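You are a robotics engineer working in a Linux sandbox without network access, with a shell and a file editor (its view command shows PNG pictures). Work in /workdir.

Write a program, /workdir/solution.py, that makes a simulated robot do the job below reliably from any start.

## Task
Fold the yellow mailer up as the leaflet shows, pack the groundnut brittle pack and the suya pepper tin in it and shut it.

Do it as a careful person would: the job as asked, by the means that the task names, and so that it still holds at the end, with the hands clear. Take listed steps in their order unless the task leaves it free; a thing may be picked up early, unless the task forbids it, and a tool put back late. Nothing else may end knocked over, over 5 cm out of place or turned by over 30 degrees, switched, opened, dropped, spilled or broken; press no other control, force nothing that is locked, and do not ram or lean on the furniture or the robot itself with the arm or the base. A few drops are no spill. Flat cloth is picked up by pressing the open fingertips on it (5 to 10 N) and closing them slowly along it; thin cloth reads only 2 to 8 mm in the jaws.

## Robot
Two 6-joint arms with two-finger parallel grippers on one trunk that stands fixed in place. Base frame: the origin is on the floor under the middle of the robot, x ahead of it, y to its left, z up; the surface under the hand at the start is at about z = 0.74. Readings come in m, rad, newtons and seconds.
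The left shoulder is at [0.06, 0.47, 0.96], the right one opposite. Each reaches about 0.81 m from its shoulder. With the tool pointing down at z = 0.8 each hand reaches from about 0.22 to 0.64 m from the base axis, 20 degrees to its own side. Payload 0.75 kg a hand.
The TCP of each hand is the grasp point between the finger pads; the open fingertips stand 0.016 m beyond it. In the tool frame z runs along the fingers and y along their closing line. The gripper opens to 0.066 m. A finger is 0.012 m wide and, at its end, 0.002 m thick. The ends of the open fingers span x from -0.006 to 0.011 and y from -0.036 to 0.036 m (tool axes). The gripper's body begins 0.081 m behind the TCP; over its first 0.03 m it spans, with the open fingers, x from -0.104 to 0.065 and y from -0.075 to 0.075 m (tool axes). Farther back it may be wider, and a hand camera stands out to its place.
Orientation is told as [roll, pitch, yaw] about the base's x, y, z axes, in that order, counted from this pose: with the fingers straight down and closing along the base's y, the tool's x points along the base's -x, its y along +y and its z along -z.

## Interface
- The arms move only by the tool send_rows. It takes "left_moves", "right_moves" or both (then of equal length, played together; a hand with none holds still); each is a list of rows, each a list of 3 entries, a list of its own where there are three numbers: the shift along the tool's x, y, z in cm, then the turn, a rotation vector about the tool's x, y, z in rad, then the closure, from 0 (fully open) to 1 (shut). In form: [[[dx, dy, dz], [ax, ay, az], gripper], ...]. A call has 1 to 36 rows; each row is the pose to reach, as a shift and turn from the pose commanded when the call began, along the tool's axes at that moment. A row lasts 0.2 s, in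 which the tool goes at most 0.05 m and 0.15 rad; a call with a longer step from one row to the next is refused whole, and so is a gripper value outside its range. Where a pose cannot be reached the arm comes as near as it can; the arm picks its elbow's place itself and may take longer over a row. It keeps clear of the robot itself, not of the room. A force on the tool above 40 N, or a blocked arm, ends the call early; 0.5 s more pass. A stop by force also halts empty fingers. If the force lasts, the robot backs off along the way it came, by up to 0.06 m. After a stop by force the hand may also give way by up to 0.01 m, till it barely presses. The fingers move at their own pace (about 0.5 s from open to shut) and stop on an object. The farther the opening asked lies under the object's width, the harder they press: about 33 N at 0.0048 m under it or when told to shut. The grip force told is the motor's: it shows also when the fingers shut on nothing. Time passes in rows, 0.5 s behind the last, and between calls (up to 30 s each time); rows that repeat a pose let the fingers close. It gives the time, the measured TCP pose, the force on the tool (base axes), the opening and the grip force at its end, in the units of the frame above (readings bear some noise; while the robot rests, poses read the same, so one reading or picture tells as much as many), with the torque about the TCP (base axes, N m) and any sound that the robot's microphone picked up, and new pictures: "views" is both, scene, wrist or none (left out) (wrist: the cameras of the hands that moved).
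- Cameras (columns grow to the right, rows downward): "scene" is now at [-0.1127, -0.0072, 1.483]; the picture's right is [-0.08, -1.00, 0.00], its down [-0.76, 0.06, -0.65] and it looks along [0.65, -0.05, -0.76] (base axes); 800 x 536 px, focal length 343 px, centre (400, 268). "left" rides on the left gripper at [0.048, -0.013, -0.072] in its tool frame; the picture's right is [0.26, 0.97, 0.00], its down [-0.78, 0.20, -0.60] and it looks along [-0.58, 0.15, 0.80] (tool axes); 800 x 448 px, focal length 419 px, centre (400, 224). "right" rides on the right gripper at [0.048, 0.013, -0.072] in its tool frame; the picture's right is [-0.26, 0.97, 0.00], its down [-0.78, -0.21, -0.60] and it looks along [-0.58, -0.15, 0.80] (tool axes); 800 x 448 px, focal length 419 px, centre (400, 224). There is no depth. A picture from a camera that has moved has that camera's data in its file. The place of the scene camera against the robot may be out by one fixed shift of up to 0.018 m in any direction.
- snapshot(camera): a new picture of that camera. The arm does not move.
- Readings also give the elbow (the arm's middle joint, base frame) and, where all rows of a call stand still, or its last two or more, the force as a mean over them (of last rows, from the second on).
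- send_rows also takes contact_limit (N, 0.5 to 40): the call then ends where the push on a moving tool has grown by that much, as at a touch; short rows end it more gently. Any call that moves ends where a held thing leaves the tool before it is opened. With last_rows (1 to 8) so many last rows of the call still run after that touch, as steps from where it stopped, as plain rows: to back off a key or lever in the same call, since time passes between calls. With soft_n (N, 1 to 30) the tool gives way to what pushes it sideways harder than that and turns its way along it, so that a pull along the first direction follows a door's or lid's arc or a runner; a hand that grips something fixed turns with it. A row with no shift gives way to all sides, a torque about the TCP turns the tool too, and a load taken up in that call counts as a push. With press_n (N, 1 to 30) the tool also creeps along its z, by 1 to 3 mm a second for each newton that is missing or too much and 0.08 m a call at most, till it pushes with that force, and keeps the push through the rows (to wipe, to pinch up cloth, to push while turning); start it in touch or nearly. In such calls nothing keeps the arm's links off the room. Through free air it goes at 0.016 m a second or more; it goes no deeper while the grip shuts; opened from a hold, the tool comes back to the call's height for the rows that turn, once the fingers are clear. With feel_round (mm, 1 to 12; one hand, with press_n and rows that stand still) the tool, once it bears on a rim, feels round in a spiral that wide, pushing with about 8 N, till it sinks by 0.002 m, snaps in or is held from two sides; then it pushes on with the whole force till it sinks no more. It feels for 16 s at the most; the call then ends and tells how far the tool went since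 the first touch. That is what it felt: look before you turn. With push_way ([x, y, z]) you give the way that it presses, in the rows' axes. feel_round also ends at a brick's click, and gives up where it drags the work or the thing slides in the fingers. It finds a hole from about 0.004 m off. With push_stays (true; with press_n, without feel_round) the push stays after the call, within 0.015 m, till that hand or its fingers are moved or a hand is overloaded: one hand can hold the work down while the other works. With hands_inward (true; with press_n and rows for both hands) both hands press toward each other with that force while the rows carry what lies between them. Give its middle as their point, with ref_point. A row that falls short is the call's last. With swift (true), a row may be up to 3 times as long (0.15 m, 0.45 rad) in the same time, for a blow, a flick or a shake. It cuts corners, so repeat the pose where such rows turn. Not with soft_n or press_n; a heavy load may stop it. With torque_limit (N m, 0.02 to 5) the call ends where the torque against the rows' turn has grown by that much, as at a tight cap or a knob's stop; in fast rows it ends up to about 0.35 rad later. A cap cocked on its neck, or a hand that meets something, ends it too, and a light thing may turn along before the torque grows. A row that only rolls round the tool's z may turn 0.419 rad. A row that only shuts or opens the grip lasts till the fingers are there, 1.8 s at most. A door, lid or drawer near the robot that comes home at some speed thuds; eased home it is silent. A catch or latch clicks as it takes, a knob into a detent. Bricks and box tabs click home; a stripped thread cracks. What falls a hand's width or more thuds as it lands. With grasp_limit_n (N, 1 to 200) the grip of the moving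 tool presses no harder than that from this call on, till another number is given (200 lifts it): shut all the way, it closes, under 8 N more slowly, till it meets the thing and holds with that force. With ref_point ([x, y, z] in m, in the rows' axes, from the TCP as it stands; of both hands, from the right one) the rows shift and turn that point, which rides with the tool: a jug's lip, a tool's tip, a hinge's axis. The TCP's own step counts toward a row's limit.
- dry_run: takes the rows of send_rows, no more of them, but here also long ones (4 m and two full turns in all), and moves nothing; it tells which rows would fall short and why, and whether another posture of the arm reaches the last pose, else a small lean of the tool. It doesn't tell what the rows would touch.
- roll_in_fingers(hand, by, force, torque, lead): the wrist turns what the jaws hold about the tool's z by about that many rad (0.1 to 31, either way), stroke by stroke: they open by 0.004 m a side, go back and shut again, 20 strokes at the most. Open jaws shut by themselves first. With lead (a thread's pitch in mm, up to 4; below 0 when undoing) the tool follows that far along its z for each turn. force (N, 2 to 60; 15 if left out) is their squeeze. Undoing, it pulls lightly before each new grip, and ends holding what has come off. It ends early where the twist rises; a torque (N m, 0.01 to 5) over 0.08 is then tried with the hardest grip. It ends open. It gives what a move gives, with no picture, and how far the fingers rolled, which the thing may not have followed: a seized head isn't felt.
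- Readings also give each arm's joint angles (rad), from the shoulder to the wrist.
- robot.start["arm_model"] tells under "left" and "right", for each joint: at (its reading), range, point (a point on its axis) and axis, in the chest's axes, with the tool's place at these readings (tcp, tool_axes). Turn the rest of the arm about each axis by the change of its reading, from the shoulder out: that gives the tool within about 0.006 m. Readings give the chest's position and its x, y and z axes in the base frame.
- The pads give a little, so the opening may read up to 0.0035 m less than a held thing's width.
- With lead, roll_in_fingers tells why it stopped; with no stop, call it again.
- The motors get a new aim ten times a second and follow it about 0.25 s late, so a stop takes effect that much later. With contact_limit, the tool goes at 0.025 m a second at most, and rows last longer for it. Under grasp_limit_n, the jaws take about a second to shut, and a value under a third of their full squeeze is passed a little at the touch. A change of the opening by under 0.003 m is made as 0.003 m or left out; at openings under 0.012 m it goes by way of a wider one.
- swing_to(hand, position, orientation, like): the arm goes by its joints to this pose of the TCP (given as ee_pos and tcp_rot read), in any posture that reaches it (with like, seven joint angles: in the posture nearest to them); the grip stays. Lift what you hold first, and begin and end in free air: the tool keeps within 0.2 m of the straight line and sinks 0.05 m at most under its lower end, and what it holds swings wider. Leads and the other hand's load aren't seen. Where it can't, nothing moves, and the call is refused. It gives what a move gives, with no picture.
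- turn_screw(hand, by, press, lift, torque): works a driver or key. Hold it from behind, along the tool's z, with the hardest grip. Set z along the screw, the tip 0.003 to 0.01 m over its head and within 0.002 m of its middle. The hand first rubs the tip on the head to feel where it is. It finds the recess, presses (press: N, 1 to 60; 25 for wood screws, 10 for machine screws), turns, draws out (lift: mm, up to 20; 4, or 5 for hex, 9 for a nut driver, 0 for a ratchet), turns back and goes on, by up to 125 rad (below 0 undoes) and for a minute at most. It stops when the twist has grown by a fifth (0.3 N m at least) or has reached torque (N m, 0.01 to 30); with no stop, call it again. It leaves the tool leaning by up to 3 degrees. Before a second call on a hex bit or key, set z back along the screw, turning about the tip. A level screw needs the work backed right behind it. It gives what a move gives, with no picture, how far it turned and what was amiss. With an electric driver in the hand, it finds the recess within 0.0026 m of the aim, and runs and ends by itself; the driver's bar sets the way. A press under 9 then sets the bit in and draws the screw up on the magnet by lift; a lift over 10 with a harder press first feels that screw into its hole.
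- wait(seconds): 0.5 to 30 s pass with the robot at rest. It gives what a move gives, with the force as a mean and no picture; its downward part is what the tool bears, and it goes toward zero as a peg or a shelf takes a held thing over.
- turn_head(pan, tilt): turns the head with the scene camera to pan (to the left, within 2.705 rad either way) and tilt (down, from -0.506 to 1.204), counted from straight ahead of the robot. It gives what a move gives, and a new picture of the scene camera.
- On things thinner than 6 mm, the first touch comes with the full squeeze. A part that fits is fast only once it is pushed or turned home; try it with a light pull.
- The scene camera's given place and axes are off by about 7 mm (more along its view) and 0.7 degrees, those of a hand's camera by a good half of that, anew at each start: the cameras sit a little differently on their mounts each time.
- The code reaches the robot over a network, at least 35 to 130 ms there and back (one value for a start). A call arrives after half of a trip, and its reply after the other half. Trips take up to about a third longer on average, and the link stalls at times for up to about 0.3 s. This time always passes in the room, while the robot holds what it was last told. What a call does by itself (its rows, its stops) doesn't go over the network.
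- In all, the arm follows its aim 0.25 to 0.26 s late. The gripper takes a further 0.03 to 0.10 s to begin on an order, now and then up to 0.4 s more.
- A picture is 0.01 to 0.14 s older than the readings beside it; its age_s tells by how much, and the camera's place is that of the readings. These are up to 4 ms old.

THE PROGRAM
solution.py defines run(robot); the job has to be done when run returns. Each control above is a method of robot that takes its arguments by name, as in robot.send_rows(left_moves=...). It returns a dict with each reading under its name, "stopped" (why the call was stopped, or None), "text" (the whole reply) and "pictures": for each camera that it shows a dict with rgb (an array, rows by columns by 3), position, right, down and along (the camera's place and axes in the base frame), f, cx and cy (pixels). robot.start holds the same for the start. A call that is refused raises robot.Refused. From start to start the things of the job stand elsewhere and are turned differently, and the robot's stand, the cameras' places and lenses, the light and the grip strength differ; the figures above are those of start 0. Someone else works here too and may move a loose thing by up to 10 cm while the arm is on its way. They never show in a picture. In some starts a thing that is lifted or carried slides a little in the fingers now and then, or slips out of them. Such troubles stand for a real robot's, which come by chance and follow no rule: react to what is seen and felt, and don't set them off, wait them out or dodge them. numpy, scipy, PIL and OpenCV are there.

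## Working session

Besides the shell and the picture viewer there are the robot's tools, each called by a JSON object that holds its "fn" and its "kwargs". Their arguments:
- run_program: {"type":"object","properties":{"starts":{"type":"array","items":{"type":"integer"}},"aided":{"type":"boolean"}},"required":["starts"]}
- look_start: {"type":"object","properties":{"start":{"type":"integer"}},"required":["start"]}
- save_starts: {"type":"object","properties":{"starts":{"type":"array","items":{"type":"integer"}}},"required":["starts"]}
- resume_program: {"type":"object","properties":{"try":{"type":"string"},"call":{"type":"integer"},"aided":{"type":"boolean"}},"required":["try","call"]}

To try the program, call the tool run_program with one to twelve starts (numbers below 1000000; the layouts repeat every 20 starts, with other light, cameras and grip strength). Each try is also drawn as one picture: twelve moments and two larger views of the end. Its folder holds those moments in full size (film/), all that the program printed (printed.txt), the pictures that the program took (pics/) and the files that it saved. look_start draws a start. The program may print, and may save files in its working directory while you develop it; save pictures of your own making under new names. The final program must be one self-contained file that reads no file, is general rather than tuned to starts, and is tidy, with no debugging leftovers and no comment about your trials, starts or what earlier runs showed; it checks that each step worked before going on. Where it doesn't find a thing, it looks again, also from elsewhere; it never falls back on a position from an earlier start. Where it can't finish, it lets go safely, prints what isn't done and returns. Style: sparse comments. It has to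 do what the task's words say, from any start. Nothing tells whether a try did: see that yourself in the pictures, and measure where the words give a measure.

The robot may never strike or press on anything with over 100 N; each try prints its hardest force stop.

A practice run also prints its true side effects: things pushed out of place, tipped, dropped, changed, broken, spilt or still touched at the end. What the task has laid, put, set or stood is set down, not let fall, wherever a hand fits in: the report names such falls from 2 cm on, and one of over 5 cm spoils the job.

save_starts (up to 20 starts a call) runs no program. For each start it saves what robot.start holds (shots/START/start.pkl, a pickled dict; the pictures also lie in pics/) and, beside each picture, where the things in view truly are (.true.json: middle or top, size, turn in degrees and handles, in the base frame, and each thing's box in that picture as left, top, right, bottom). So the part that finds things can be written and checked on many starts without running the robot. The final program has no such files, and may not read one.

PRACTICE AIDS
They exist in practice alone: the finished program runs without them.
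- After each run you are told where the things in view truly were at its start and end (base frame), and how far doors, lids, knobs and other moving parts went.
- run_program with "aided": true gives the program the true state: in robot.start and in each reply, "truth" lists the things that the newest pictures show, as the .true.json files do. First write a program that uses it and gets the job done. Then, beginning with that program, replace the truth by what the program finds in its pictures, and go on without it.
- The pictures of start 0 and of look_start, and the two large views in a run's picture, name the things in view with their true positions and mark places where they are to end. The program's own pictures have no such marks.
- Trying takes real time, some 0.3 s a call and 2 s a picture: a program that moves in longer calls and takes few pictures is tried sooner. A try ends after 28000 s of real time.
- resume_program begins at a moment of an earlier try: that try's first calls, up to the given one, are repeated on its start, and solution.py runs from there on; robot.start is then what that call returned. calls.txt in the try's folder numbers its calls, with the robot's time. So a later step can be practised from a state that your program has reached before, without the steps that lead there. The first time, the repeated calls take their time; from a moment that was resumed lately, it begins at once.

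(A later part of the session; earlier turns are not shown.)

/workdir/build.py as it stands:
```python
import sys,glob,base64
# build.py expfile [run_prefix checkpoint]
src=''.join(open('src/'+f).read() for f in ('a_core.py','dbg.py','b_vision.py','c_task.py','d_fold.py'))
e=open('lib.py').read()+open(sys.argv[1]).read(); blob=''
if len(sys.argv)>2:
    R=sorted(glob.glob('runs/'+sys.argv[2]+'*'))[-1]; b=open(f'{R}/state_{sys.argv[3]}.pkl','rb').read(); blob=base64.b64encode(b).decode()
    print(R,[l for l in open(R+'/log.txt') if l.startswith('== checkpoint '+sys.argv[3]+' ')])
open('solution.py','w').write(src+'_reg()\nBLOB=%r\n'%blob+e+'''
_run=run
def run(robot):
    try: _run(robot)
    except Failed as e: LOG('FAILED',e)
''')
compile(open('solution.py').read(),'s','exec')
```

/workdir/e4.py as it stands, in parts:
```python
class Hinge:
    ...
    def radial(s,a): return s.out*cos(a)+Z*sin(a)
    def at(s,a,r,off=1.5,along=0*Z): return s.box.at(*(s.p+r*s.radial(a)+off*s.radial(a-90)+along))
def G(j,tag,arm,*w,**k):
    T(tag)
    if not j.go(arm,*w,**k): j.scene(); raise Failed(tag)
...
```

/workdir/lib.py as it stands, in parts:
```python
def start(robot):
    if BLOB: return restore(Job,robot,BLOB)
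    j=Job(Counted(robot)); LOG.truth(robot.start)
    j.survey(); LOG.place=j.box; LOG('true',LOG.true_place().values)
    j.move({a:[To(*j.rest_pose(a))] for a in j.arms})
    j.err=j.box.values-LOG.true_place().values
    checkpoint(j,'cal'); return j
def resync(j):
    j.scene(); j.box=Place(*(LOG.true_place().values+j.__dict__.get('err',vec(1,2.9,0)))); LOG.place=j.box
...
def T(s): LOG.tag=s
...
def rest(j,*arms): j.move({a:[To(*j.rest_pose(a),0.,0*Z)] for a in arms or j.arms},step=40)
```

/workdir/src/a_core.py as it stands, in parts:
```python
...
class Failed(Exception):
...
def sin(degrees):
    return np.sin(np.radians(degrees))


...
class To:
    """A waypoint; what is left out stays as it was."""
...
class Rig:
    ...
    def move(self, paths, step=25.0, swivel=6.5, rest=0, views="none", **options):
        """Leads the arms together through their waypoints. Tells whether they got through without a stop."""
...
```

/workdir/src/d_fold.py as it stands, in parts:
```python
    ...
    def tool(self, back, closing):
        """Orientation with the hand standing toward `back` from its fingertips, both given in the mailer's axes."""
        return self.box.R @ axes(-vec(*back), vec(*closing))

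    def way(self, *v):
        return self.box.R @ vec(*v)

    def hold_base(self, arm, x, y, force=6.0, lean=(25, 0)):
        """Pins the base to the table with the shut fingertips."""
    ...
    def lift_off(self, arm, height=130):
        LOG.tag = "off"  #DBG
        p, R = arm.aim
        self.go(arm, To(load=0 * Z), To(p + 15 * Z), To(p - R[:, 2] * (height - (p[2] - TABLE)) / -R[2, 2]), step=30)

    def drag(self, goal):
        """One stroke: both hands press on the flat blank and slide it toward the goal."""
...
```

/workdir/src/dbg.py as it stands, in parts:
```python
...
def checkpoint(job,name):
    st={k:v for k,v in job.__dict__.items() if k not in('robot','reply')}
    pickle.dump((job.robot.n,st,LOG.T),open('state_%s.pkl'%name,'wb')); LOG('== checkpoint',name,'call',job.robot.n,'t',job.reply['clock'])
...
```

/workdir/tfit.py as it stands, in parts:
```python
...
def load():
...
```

```bash
cd /workdir && ./lg
```

```text
26 wedge |R p(89 -107 11) e(5 1 -2) F(15 -7 -2) w66   # M(345 -6 741)y-91 t0 F=20 rfe=32 
27 a60 |R p(83 -82 43) e(1 3 -1) F(6 -7 0) w66 |L p(11 -34 5) e(2 1 1) F(-7 -2 25) w0   # M(345 -6 741)y-91 t0 F=66 rfe=21 
28 a90 |R p(81 -61 51) e(-1 -1 -0) F(4 -7 4) w66 |L p(11 -35 5) e(2 -0 1) F(-8 -3 24) w0   # M(345 -6 741)y-91 t0 F=91 rfe=16 
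29 out |R p(175 -105 82) e(0 -1 -1) F(-2 3 -5) w66   # M(345 -6 741)y-91 t0 F=44 rfe=16 
30 off |L p(-69 5 131) e(0 1 1) F(6 7 -3) w0   # M(346 -6 742)y-91 t0 F=44 rfe=16 
31 move |L p(-333 -24 192) e(1 1 2) F(4 5 1) w66 |R p(324 -12 192) e(-1 0 2) F(-4 5 2) w66   
32 snap 
== checkpoint fup call 32 t 91.4
33 over |L p(0 49 12) e(0 1 0) F(-9 -9 3) w0   
34 hold |L p(1 49 5) e(1 1 0) F(-4 -4 20) w0   # M(346 -6 741)y-91 t0 F=44 rfe=16 
35 snap 
36 pre |R p(24 -121 32) e(-0 1 -0) F(-1 1 2) w0   
37 o85 |R p(20 -70 55) e(-4 1 6) F(5 -6 6) w0 |L p(1 50 4) e(1 2 -0) F(-1 4 18) w0   # M(347 -6 741)y-91 t0 F=88 rfe=16 
38 o105 |R p(21 -57 53) e(-3 -7 -0) F(-6 -3 -2) w0 |L p(-0 51 4) e(0 3 -0) F(-6 -3 20) w0   # M(347 -6 742)y-91 t0 F=98 rfe=16 
39 o125 |R p(13 -44 51) e(-11 -13 3) F(6 -10 7) w0 |L p(1 51 7) e(1 3 2) F(-7 -3 22) w0   # M(347 -6 743)y-91 t1 F=112 rfe=15 lbe=1 lo=1 ro=-5 rt=4 lw=1 
40 o145 |R p(14 -38 40) e(0 0 0) F(-6 2 -4) w0 |L p(2 50 7) e(0 0 0) F(2 3 0) w0 STOP stopped in row 3 (left hand): the force on the tool passed its limit at 40 N (the readings are from after the stop); the commanded pose is now t
41 o160 |R p(25 -13 22) e(1 -4 0) F(5 -5 4) w0 |L p(1 51 5) e(-1 0 -2) F(0 0 15) w0   # M(399 -6 741)y-89 t0 F=94 rfe=10 lbe=1 rt=1 lw=1 
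42 o175 |R p(25 -12 6) e(1 -7 -2) F(8 -6 3) w0 |L p(1 51 6) e(-1 1 -1) F(-4 -6 14) w0   # M(399 -6 741)y-89 t0 F=97 rfe=10 lbe=1 rt=1 lw=1 
43 press |R p(28 -14 0) e(4 -8 -8) F(4 -3 7) w0   
44 release |R p(24 -98 103) e(-0 -2 5) F(-1 0 -5) w0   # M(399 -6 741)y-89 t0 F=65 rfe=10 lbe=1 rt=1 lw=1 
45 off |L p(-58 102 127) e(-1 1 -3) F(-0 0 -4) w0   
46 move |L p(-335 -25 189) e(-0 1 -1) F(3 5 1) w66 |R p(325 -16 195) e(-0 -2 5) F(-1 1 -5) w66   
47 snap 
== checkpoint front call 47 t 126.2
```

```bash
cd /workdir
cat p1.py > e4.py; cat >> e4.py <<'E'
def run(robot):
    j=start(robot); L,R=j.arms; arm=R; s=1; w=-1
    j.hold_base(L,15,74,force=15,lean=(28,15)); resync(j)
    h=Hinge(j.box,(24,-59),(0,-1)); arm.finger=0
    R0=j.tool((sin(12),-sin(2),1),(-1,0,0)); R1=j.tool((sin(15),-sin(15),1),(-1,0,0)); n=lambda a:j.way(*h.radial(a+90))
    G(j,'pre',arm,To(j.box.at(24,-122,120),R0,1.),To(j.box.at(24,-122,32)),step=25)
    for a,r,off in ((85,46,8),(105,50,5),(125,52,4),(145,52,3),(160,52,2),(175,52,1.5)):
        T('o%d'%a)
        if not j.move({arm:[To(h.at(a,r,off),R1 if a>90 else R0,load=(4 if a<100 else 6)*n(a))],L:[To(load=-15*Z-j.way(0,4*sin(a),0))]},step=10,rest=2,views='both'): raise Failed()
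    G(j,'press',arm,To(load=-15*Z),step=10,rest=2,views='both')
    G(j,'release',arm,To(h.at(150,54),load=0*Z),*[To(h.at(a,54,6)) for a in (130,110,90,70)],To(h.at(70,64+40)),step=15,views='wrist')
    j.lift_off(L); rest(j); resync(j); checkpoint(j,'front')
E
python3 build.py e4.py 023 fup
```

```text
runs/023_start12 ['== checkpoint fup call 32 t 91.4\n']
```

{"fn": "resume_program", "kwargs": {"try": "runs/023_start12", "call": 32, "aided": true}}

```text
start 12: the program ran to its end; ended at 126 s after 15 calls; force stops 0; side effects: none; picture: runs/024_start12/film.png
truly, at the start (base frame, m): yellow mailer middle [0.306, 0.016, 0.741], turned -81.0 degrees; groundnut brittle pack middle [0.485, -0.273, 0.749], turned -5.0 degrees; yellow mailer inside top [0.309, 0.016, 0.743], turned -81.0 degrees; suya pepper tin middle [0.513, 0.244, 0.749], turned 33.0 degrees; yellow mailer left back ear middle [0.375, 0.15, 0.741], turned to 0.0 degrees (shut 90.0, open 0.0); yellow mailer left lid wing middle [0.467, 0.155, 0.741], turned to 0.0 degrees (shut 90.0, open 0.0); yellow mailer right outer wall middle [0.327, -0.113, 0.741], turned to -0.0 degrees (shut 90.0, open 0.0); yellow mailer left outer wall middle [0.284, 0.145, 0.741], turned to -0.0 degrees (shut 90.0, open 0.0); yellow mailer right wall top middle [0.333, -0.149, 0.741], turned to 0.0 degrees (shut 90.0, open 0.0); yellow mailer back wall middle [0.396, 0.031, 0.741], turned to -0.0 degrees (shut 90.0, open 0.0); yellow mailer left wall top middle [0.278, 0.18, 0.741], turned to 0.0 degrees (shut 90.0, open 0.0); yellow mailer right inner wall middle [0.339, -0.184, 0.741], turned to 0.0 degrees (shut 90.0, open 0.0); yellow mailer right back ear middle [0.414, -0.089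, 0.741], turned to 0.0 degrees (shut 90.0, open 0.0); yellow mailer lid middle [0.485, 0.045, 0.741], turned to -0.0 degrees (shut 90.0, open 0.0); yellow mailer left inner wall middle [0.273, 0.215, 0.741], turned to 0.0 degrees (shut 90.0, open 0.0); yellow mailer right front ear middle [0.236, -0.119, 0.741], turned to -0.0 degrees (shut 90.0, open 0.0)
truly, at the end (base frame, m): yellow mailer middle [0.355, -0.004, 0.741], turned -91.0 degrees; groundnut brittle pack middle [0.485, -0.273, 0.749], turned -5.0 degrees; yellow mailer inside top [0.359, -0.004, 0.743], turned -91.0 degrees; suya pepper tin middle [0.513, 0.244, 0.749], turned 33.0 degrees; yellow mailer right inner wall middle [0.352, -0.207, 0.743], turned to 0.9 degrees (shut 90.0, open 0.0); yellow mailer left inner wall middle [0.358, 0.198, 0.742], turned to 0.0 degrees (shut 90.0, open 0.0); yellow mailer right wall top middle [0.352, -0.171, 0.742], turned to 0.8 degrees (shut 90.0, open 0.0); yellow mailer left wall top middle [0.358, 0.162, 0.742], turned to 0.1 degrees (shut 90.0, open 0.0); yellow mailer right front ear middle [0.286, -0.124, 0.772], turned to -8.5 degrees (shut 90.0, open 0.0); yellow mailer left front ear middle [0.289, 0.117, 0.772], turned to -11.9 degrees (shut 90.0, open 0.0); yellow mailer right outer wall middle [0.353, -0.135, 0.742], turned to 0.2 degrees (shut 90.0, open 0.0); yellow mailer left outer wall middle [0.357, 0.127, 0.742], turned to 0.2 degrees (shut 90.0, open 0.0); yellow mailer right back ear middle [0.443, -0.127, 0.742], turned to 0.1 degrees (shut 90.0, open 0.0); yellow mailer left back ear middle [0.447, 0.115, 0.742], turned to 1.2 degrees (shut 90.0, open 0.0); yellow mailer right lid wing middle [0.535, -0.119, 0.742], turned to 0.1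 degrees (shut 90.0, open 0.0); yellow mailer front wall middle [0.292, -0.003, 0.774], turned to 83.1 degrees (shut 90.0, open 0.0)
truly, parts that move: yellow mailer left back ear turns from 90 (shut) to 0 (open) degrees: 0 at the start, 0 to 1.4 on the way, 1.2 at the end; yellow mailer left lid wing turns from 90 (shut) to 0 (open) degrees: 0 at the start, 0 to 1.3 on the way, 1.3 at the end; yellow mailer right outer wall turns from 90 (shut) to 0 (open) degrees: -0 at the start, -5.6 to 0.2 on the way, 0.2 at the end; yellow mailer left outer wall turns from 90 (shut) to 0 (open) degrees: -0 at the start, -0 to 1.8 on the way, 0.2 at the end; yellow mailer right wall top turns from 90 (shut) to 0 (open) degrees: 0 at the start, 0 to 4.3 on the way, 0.8 at the end; yellow mailer back wall turns from 90 (shut) to 0 (open) degrees: -0 at the start, -0.1 to 7.3 on the way, -0 at the end; yellow mailer left wall top turns from 90 (shut) to 0 (open) degrees: 0 at the start, 0 to 0.1 on the way, 0.1 at the end; yellow mailer right inner wall turns from 90 (shut) to 0 (open) degrees: 0 at the start, 0 to 0.9 on the way, 0.9 at the end
```

```bash
cd /workdir && ./lg
```

```text
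33 over |L p(16 75 13) e(1 1 1) F(-8 -9 3) w0   # M(346 -6 742)y-91 t0 F=44 rfe=16 
34 hold |L p(16 75 5) e(1 1 1) F(-3 -1 20) w0   # M(346 -7 742)y-91 t0 F=44 rfe=16 
35 snap 
36 pre |R p(24 -121 32) e(0 1 -0) F(-1 0 3) w0   
37 o85 |R p(20 -68 52) e(-4 3 6) F(7 -7 5) w0 |L p(14 76 5) e(0 2 0) F(-9 -5 20) w0   # M(347 -6 741)y-91 t0 F=91 rfe=16 
38 o105 |R p(22 -54 52) e(-2 -3 1) F(-7 -4 -2) w0 |L p(15 76 5) e(1 3 1) F(-8 -4 20) w0   # M(348 -6 749)y-91 t7 F=98 B=7 rfe=16 lo=1 
39 o125 |R p(15 -53 44) e(-9 -21 -2) F(5 -14 7) w0 |L p(15 77 6) e(1 3 1) F(-4 -1 20) w0   # M(348 -6 748)y-91 t6 F=103 B=6 rfe=15 lo=2 ro=-2 
40 o145 |R p(10 -47 31) e(-14 -29 -2) F(5 -14 8) w0 |L p(15 79 8) e(1 5 3) F(2 6 18) w0   # M(349 -7 744)y-91 t1 F=117 rfe=14 lbe=1 lo=1 ro=-6 rt=4 lw=1 
41 o160 |R p(15 -28 24) e(-9 -17 3) F(11 -14 18) w0 |L p(14 79 5) e(0 5 1) F(3 7 17) w0   # M(351 -8 741)y-90 t0 F=141 lfe=-7 rfe=-7 lbe=1 rt=1 lw=1 
42 o175 |R p(11 -22 21) e(-13 -14 13) F(15 -14 28) w0 |L p(11 82 5) e(-3 8 0) F(4 7 17) w0   # M(356 -5 741)y-91 t0 F=147 lfe=-20 rfe=-21 lbe=1 rt=1 lw=1 
43 press |R p(11 -21 19) e(-13 -14 11) F(12 -10 29) w0   # M(356 -5 741)y-91 t0 F=150 lfe=-29 rfe=-30 lbe=1 rt=1 lw=1 
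44 release |R p(25 -95 100) e(1 0 1) F(-1 1 -5) w0   # M(356 -5 742)y-91 t0 F=83 lfe=-12 rfe=-8 lbe=1 rt=1 lw=1 
45 off |L p(-53 113 131) e(-0 3 1) F(2 3 -4) w0   # M(355 -4 741)y-91 t0 F=83 lfe=-12 rfe=-8 lbe=1 rt=1 lw=1 
46 move |L p(-335 -25 192) e(1 1 2) F(3 5 0) w66 |R p(323 -13 192) e(-1 0 2) F(-1 -0 -5) w66   # M(355 -4 741)y-91 t0 F=83 lfe=-12 rfe=-8 lbe=1 rt=1 ri=1 lw=1 
47 snap 
== checkpoint front call 47 t 125.6
```

```bash
cd /workdir && ls && wc -l src/*.py *.py
```

```text
K.pkl
build.py
cal2.py
core1.py
e1.py
e2.py
e3.py
e4.py
exp.py
fing.py
kin.py
lg
lib.py
m1.png
m2.png
mont.py
old
p1.py
pics
rect.py
runs
sh.py
shots
solution.py
src
start0
stiff.py
stiff2.py
t1.py
t2.py
tcal.py
tfit.py
tmpl.pkl
tref.py
   235 src/a_core.py
   221 src/b_vision.py
    56 src/c_task.py
   123 src/d_fold.py
    63 src/dbg.py
    14 build.py
    34 cal2.py
   130 core1.py
    16 e1.py
    23 e2.py
    14 e3.py
    49 e4.py
    28 exp.py
    66 fing.py
    25 kin.py
    17 lib.py
    14 mont.py
    37 p1.py
    16 rect.py
    17 sh.py
   771 solution.py
    17 stiff.py
    31 stiff2.py
     9 t1.py
    13 t2.py
     7 tcal.py
    81 tfit.py
    39 tref.py
  2166 total
```

```bash
cd /workdir && cat src/a_core.py src/dbg.py
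```

```text
"""Folds the mailer, packs the tin and the pack, and shuts it. Lengths are in mm, angles in degrees unless said."""
import cv2
import numpy as np
from scipy.ndimage import map_coordinates
from scipy.optimize import least_squares
from scipy.spatial.transform import Rotation

TABLE = 740.0
CARD = 3.0
JOINTS = [0, 1, 3, 4, 5, 6]
DOWN = np.diag([-1.0, 1.0, -1.0])
X, Y, Z = np.eye(3)


class Failed(Exception):
    pass


def vec(*a):
    return np.array(a, float)


def unit(v):
    return np.asarray(v, float) / np.linalg.norm(v)


def rotm(v):
    return cv2.Rodrigues(np.asarray(v, float))[0]


def rotv(R):
    return Rotation.from_matrix(R).as_rotvec()


def turn(axis, degrees):
    return rotm(np.radians(degrees) * unit(axis))


def sin(degrees):
    return np.sin(np.radians(degrees))


def cos(degrees):
    return np.cos(np.radians(degrees))


def nearest_rotation(M):
    u, _, v = np.linalg.svd(np.array(M, float))
    return u @ v


def axes(z, y):
    """Tool orientation with the fingers along z and their closing line as near to y as that allows."""
    z = unit(z)
    y = unit(y - z * np.dot(y, z))
    return np.column_stack([np.cross(y, z), y, z])


# ---------------------------------------------------------------- arms

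TIP = vec(3, 0, 16)
OPEN_WIDTH = 66.0


class Arm:
    """One arm: its kinematics, its calibration and what it was last told."""

    def __init__(self, name, start):
        model = start["arm_model"][name]
        chest = vec(0, 0, start["chest position"][2]) * 1000
        self.name = name
        self.side = 1 if name == "left" else -1
        self.at = vec(*model["at"])[JOINTS]
        self.limits = np.array(model["range"])[JOINTS]
        self.points = np.array(model["point"])[JOINTS] * 1000 + chest
        self.axes = np.array([unit(a) for a in np.array(model["axis"])[JOINTS]])
        self.tool = vec(*model["tcp"]) * 1000 + chest, nearest_rotation(np.array(model["tool_axes"]).T)
        self.offset = np.zeros(6)
        self.finger = 0
        self.grip = 0.0
        self.lean = np.zeros(6)
        self.read(start)
        self.told, self.q, self.load = self.reading, self.joints, np.zeros(3)
        cam = start["pictures"][name]
        p, R = self.told
        self.mount = (nearest_rotation([cam["right"], cam["down"], cam["along"]]) @ R,
                      R.T @ (vec(*cam["position"]) * 1000 - p))

    def read(self, reply):
        self.joints = vec(*reply[self.name + "_joint angles"])[JOINTS]
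        self.reading = (vec(*reply[self.name + "_ee_pos"]) * 1000,
                        Rotation.from_euler("xyz", reply[self.name + "_tcp_rot"]).as_matrix() @ DOWN)
        self.width = reply[self.name + "_gripper_width"] * 1000

    def give_way(self):
        """After a stop the robot holds the pose that it has got to."""
        self.q, self.lean = self.joints + self.offset, np.zeros(6)
        self.told = self.order(self.q, np.zeros(3))

    def chain(self, q):
        R, t, points, spins = np.eye(3), np.zeros(3), [], []
        for axis, point, angle in zip(self.axes, self.points, q - self.at):
            points.append(R @ point + t)
            spins.append(R @ axis)
            Q = rotm(axis * angle)
            R, t = R @ Q, R @ (point - Q @ point) + t
        return R @ self.tool[0] + t, R @ self.tool[1], np.array(points), np.array(spins)

    def solve(self, p, R, q):
        q = np.array(q, float)
        for _ in range(40):
            p1, R1, points, spins = self.chain(q)
            miss = np.r_[p - p1, 200 * rotv(R @ R1.T)]
            if np.abs(miss).max() < 0.02:
                break
            J = np.r_[np.cross(spins, p1 - points).T, 200 * spins.T]
            step = np.linalg.solve(J.T @ J + np.eye(6), J.T @ miss)
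            q += step * min(1, 0.4 / np.abs(step).max())
        return q

    def tip(self, grip=None):
        """The working point in the tool's frame: the tip of one finger, or the middle between both."""
        return TIP + self.finger * (1 - (self.grip if grip is None else grip)) * OPEN_WIDTH / 2 * Y

    def pose(self, q=None):
        """Where the working point and the tool are at these true joint angles (as measured, if left out)."""
        p, R = self.chain(self.joints + self.offset if q is None else q)[:2]
        return p + R @ self.tip(), R

    @property
    def aim(self):
        return self.pose(self.q)

    def camera(self, joints):
        p, R = self.chain(joints + self.offset)[:2]
        return self.mount[0] @ R.T, p + R @ self.mount[1]

    def order(self, q, load):
        """The pose to command so that the soft joints come to q and press with the given force."""
        p, R, points, spins = self.chain(q)
        lever = lambda j, c: np.cross(spins[j], c - points[j])[2] / 1000
        play = vec(.002, .003 + .025 * abs(lever(1, points[4])), .008, .003, .0035, .003)
        sag = -vec(0, .042 * lever(1, points[4]), .033 * lever(2, points[4]), .05 * lever(3, p), .012 * lever(4, p), 0)
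        self.lean = np.clip(self.lean + (q - self.q) / (0.25 * play), -1, 1)
        self.q, self.load = q, load
        torque = np.cross(spins, p + R @ TIP - points) @ load / 1000
        return self.chain(q - self.offset + play * self.lean - sag + torque / STIFFNESS)[:2]


STIFFNESS = vec(80, 280, 350, 55, 80, 14)


class To:
    """A waypoint; what is left out stays as it was."""

    def __init__(self, p=None, R=None, grip=None, load=None):
        self.values = p, R, grip, load


class Rig:
    """Both arms and the calls that move them."""

    def __init__(self, robot):
        self.robot = robot
        self.left, self.right = self.arms = Arm("left", robot.start), Arm("right", robot.start)
        self.reply = robot.start

    def take(self, reply):
        self.reply = reply
        for arm in self.arms:
            arm.read(reply)
        return reply

    def swing(self, arm, p, R):
        q = arm.solve(p - R @ arm.tip(), R, arm.q)
        told = arm.chain(q - arm.offset)[:2]
        self.take(self.robot.swing_to(hand=arm.name, position=(told[0] / 1000).tolist(),
                                      orientation=Rotation.from_matrix(told[1] @ DOWN).as_euler("xyz").tolist()))
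        arm.told, arm.q, arm.lean = told, q, np.zeros(6)
        LOG.note(self, "swing", [arm])  #DBG

    def move(self, paths, step=25.0, swivel=6.5, rest=0, views="none", **options):
        """Leads the arms together through their waypoints. Tells whether they got through without a stop."""
        rows = {arm: [] for arm in paths}
        now = {arm: (*arm.aim, arm.grip, arm.load) for arm in paths}
        for i in range(max(map(len, paths.values()))):
            goal = {arm: tuple(old if new is None else new for old, new in zip(now[arm], path[i].values))
                    if i < len(path) else now[arm] for arm, path in paths.items()}
            spin = {arm: rotv(goal[arm][1] @ now[arm][1].T) for arm in paths}
            count = 1
            for arm in paths:
                angle = np.linalg.norm(spin[arm])
                way = np.linalg.norm(goal[arm][0] - now[arm][0]) + angle * np.linalg.norm(arm.tip())
                way += abs(goal[arm][2] - now[arm][2]) * 25
                way += np.linalg.norm(goal[arm][3] - now[arm][3]) * 2
                count = max(count, int(np.ceil(max(way / step, np.degrees(angle) / swivel) - 1e-3)))
            for arm in paths:
                for f in np.arange(1, count + 1) / count:
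                    p, grip, load = (now[arm][k] + f * (goal[arm][k] - now[arm][k]) for k in (0, 2, 3))
                    R = rotm(spin[arm] * f) @ now[arm][1]
                    q = arm.solve(p - R @ arm.tip(grip), R, arm.q)
                    LOG.reach(arm, q, p - R @ arm.tip(grip), R)  #DBG
                    rows[arm].append((*arm.order(q, load), float(np.clip(grip, 0, 1))))
            now = goal
        total = 0
        for arm in paths:
            rows[arm] += rows[arm][-1:] * rest
            total = len(rows[arm])
        for first in range(0, total, 36):
            moves = {}
            for arm in paths:
                p0, R0 = arm.told
                moves[arm.name + "_moves"] = [[(R0.T @ (p - p0) / 10).tolist(), rotv(R0.T @ R).tolist(), grip]
                                              for p, R, grip in rows[arm][first:first + 36]]
                *arm.told, arm.grip = rows[arm][first:first + 36][-1]
            if first + 36 >= total and views != "none":
                options["views"] = views
            self.take(self.robot.send_rows(**moves, **options))
            if self.reply["stopped"]:
                for arm in self.arms:
                    arm.give_way()
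                LOG.note(self, "move", list(paths))  #DBG
                return False
            LOG.note(self, "move", list(paths))  #DBG
            short = [arm for arm in paths if arm.name + " hand out of reach" in self.reply["text"]]
            if short:
                for arm in short:
                    arm.give_way()
                return False
        return True

    def go(self, arm, *waypoints, **options):
        return self.move({arm: waypoints}, **options)


import pickle, base64
SHORT={'front wall':'F','back wall':'B','lid':'lid','tuck flap':'tuck','left front ear':'lfe','right front ear':'rfe','left back ear':'lbe','right back ear':'rbe','left outer wall':'lo','left wall top':'lt','left inner wall':'li','right outer wall':'ro','right wall top':'rt','right inner wall':'ri','left lid wing':'lw','right lid wing':'rw'}
class Log:
    def __init__(s): s.f=None; s.place=None; s.n=0; s.tag=''; s.T={}; s.last=''; s.warn=set(); s.rec=[]
    def __call__(s,*a):
        if s.f is None: s.f=open('log.txt','w')
        print(*a,file=s.f); s.f.flush()
    def truth(s,r):
        for t in r.get('truth',[]) or []: s.T[t['name']]=t
        T=s.T; o=''
        if 'yellow mailer' in T:
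            m=T['yellow mailer']; o+='M(%d %d %d)y%d t%d '%(*[round(v*1000) for v in m['centre']],m['yaw'],m['tilt'])
        for k,v in SHORT.items():
            if 'yellow mailer '+k in T and abs(T['yellow mailer '+k]['now'])>0.6: o+='%s=%.0f '%(v,T['yellow mailer '+k]['now'])
        if o==s.last: return ''
        s.last=o; return '# '+o
    def reach(s,arm,q,p,R):
        e=np.linalg.norm(arm.chain(q)[0]-p)
        if e>1 or (q<arm.limits[:,0]+.03).any() or (q>arm.limits[:,1]-.05).any() or q[2]<0.3: s.warn.add('REACH %s %.0f %s'%(arm.name,e,np.round(q,1)))
        P=GB@R.T+p
        d=np.hypot(np.maximum(P[:,0]-172,0),np.maximum(P[:,2]-833,0)).min()
        if d<14: s.warn.add('DECK %s %.0f'%(arm.name,d))
        if P[:,2].min()<746: s.warn.add('TABLE %s %.0f'%(arm.name,P[:,2].min()-740))
    def note(s,rig,tag,arms):
        s.n+=1; r=rig.reply; f=lambda v:' '.join('%.0f'%x for x in v)
        t='%d %s '%(s.n,s.tag or tag); s.tag=''
        B=s.place.R if s.place else np.eye(3); c=s.place.origin if s.place else 0
        for a in arms:
            p=a.pose()[0]; t+='|%s p(%s) e(%s) F(%s) w%.0f '%(a.name[0].upper(),f((p-c)@B),f((p-a.aim[0])@B),f(vec(*r[a.name+'_wrist_force'])@B),a.width)
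        for a in arms:
            if not r.get('stopped') and 'out of reach' not in r['text']:
                with open('rec.txt','a') as fh: print(a.name,*np.round(np.r_[a.joints,a.solve(*a.told,a.joints),r[a.name+'_wrist_force'],r[a.name+'_ft_torque'],a.load,a.lean,a.q-a.offset],4),file=fh)
        if r.get('stopped'): t+='STOP '+str(r['stopped'])[:200]
        ex=[l for l in r['text'].split('\n') if not l.startswith(('left_','right_','clock','chest','head','left joints','right joints','stop'))]
        if s.warn: t+=' '+' '.join({w[:4]:w for w in sorted(s.warn,reverse=True)}.values()); s.warn=set()
        s(t,' '.join(ex)[:200],s.truth(r))
    def true_place(s):
        m=s.T['yellow mailer']; return Place(m['centre'][0]*1000,m['centre'][1]*1000,m['yaw'])
LOG=Log()
GB=np.array([(x,y,z) for xs,ys,zs in (((-24,24),(-75,75),(-81,-112)),((41,63),(-25,25),(-69,-91)),((-104,-60),(-25,25),(-105,-160))) for x in xs for y in ys for z in zs],float)
np.set_printoptions(precision=2,suppress=True,linewidth=200)


class Counted:
    def __init__(s,robot,n=0): s._r=robot; s.n=n; s.start=robot.start; s.Refused=robot.Refused
    def __getattr__(s,k):
        f=getattr(s._r,k)
        def g(**kw):
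            r=f(**kw); s.n+=1; LOG.n=s.n-1; return r
        return g
def checkpoint(job,name):
    st={k:v for k,v in job.__dict__.items() if k not in('robot','reply')}
    pickle.dump((job.robot.n,st,LOG.T),open('state_%s.pkl'%name,'wb')); LOG('== checkpoint',name,'call',job.robot.n,'t',job.reply['clock'])
def restore(cls,robot,blob):
    n,st,T=pickle.loads(base64.b64decode(blob)); job=cls.__new__(cls); job.__dict__.update(st); job.robot=Counted(robot,n); job.reply=robot.start; LOG.T=T; LOG.place=job.box
    return job
import sys,types
def _reg():
    m=types.ModuleType('sol'); sys.modules['sol']=m
    for k,v in list(globals().items()):
        if isinstance(v,type) and k in ('Arm','Place','View','Job','Rig','Mailer','Good'): v.__module__='sol'; setattr(m,k,v)
```

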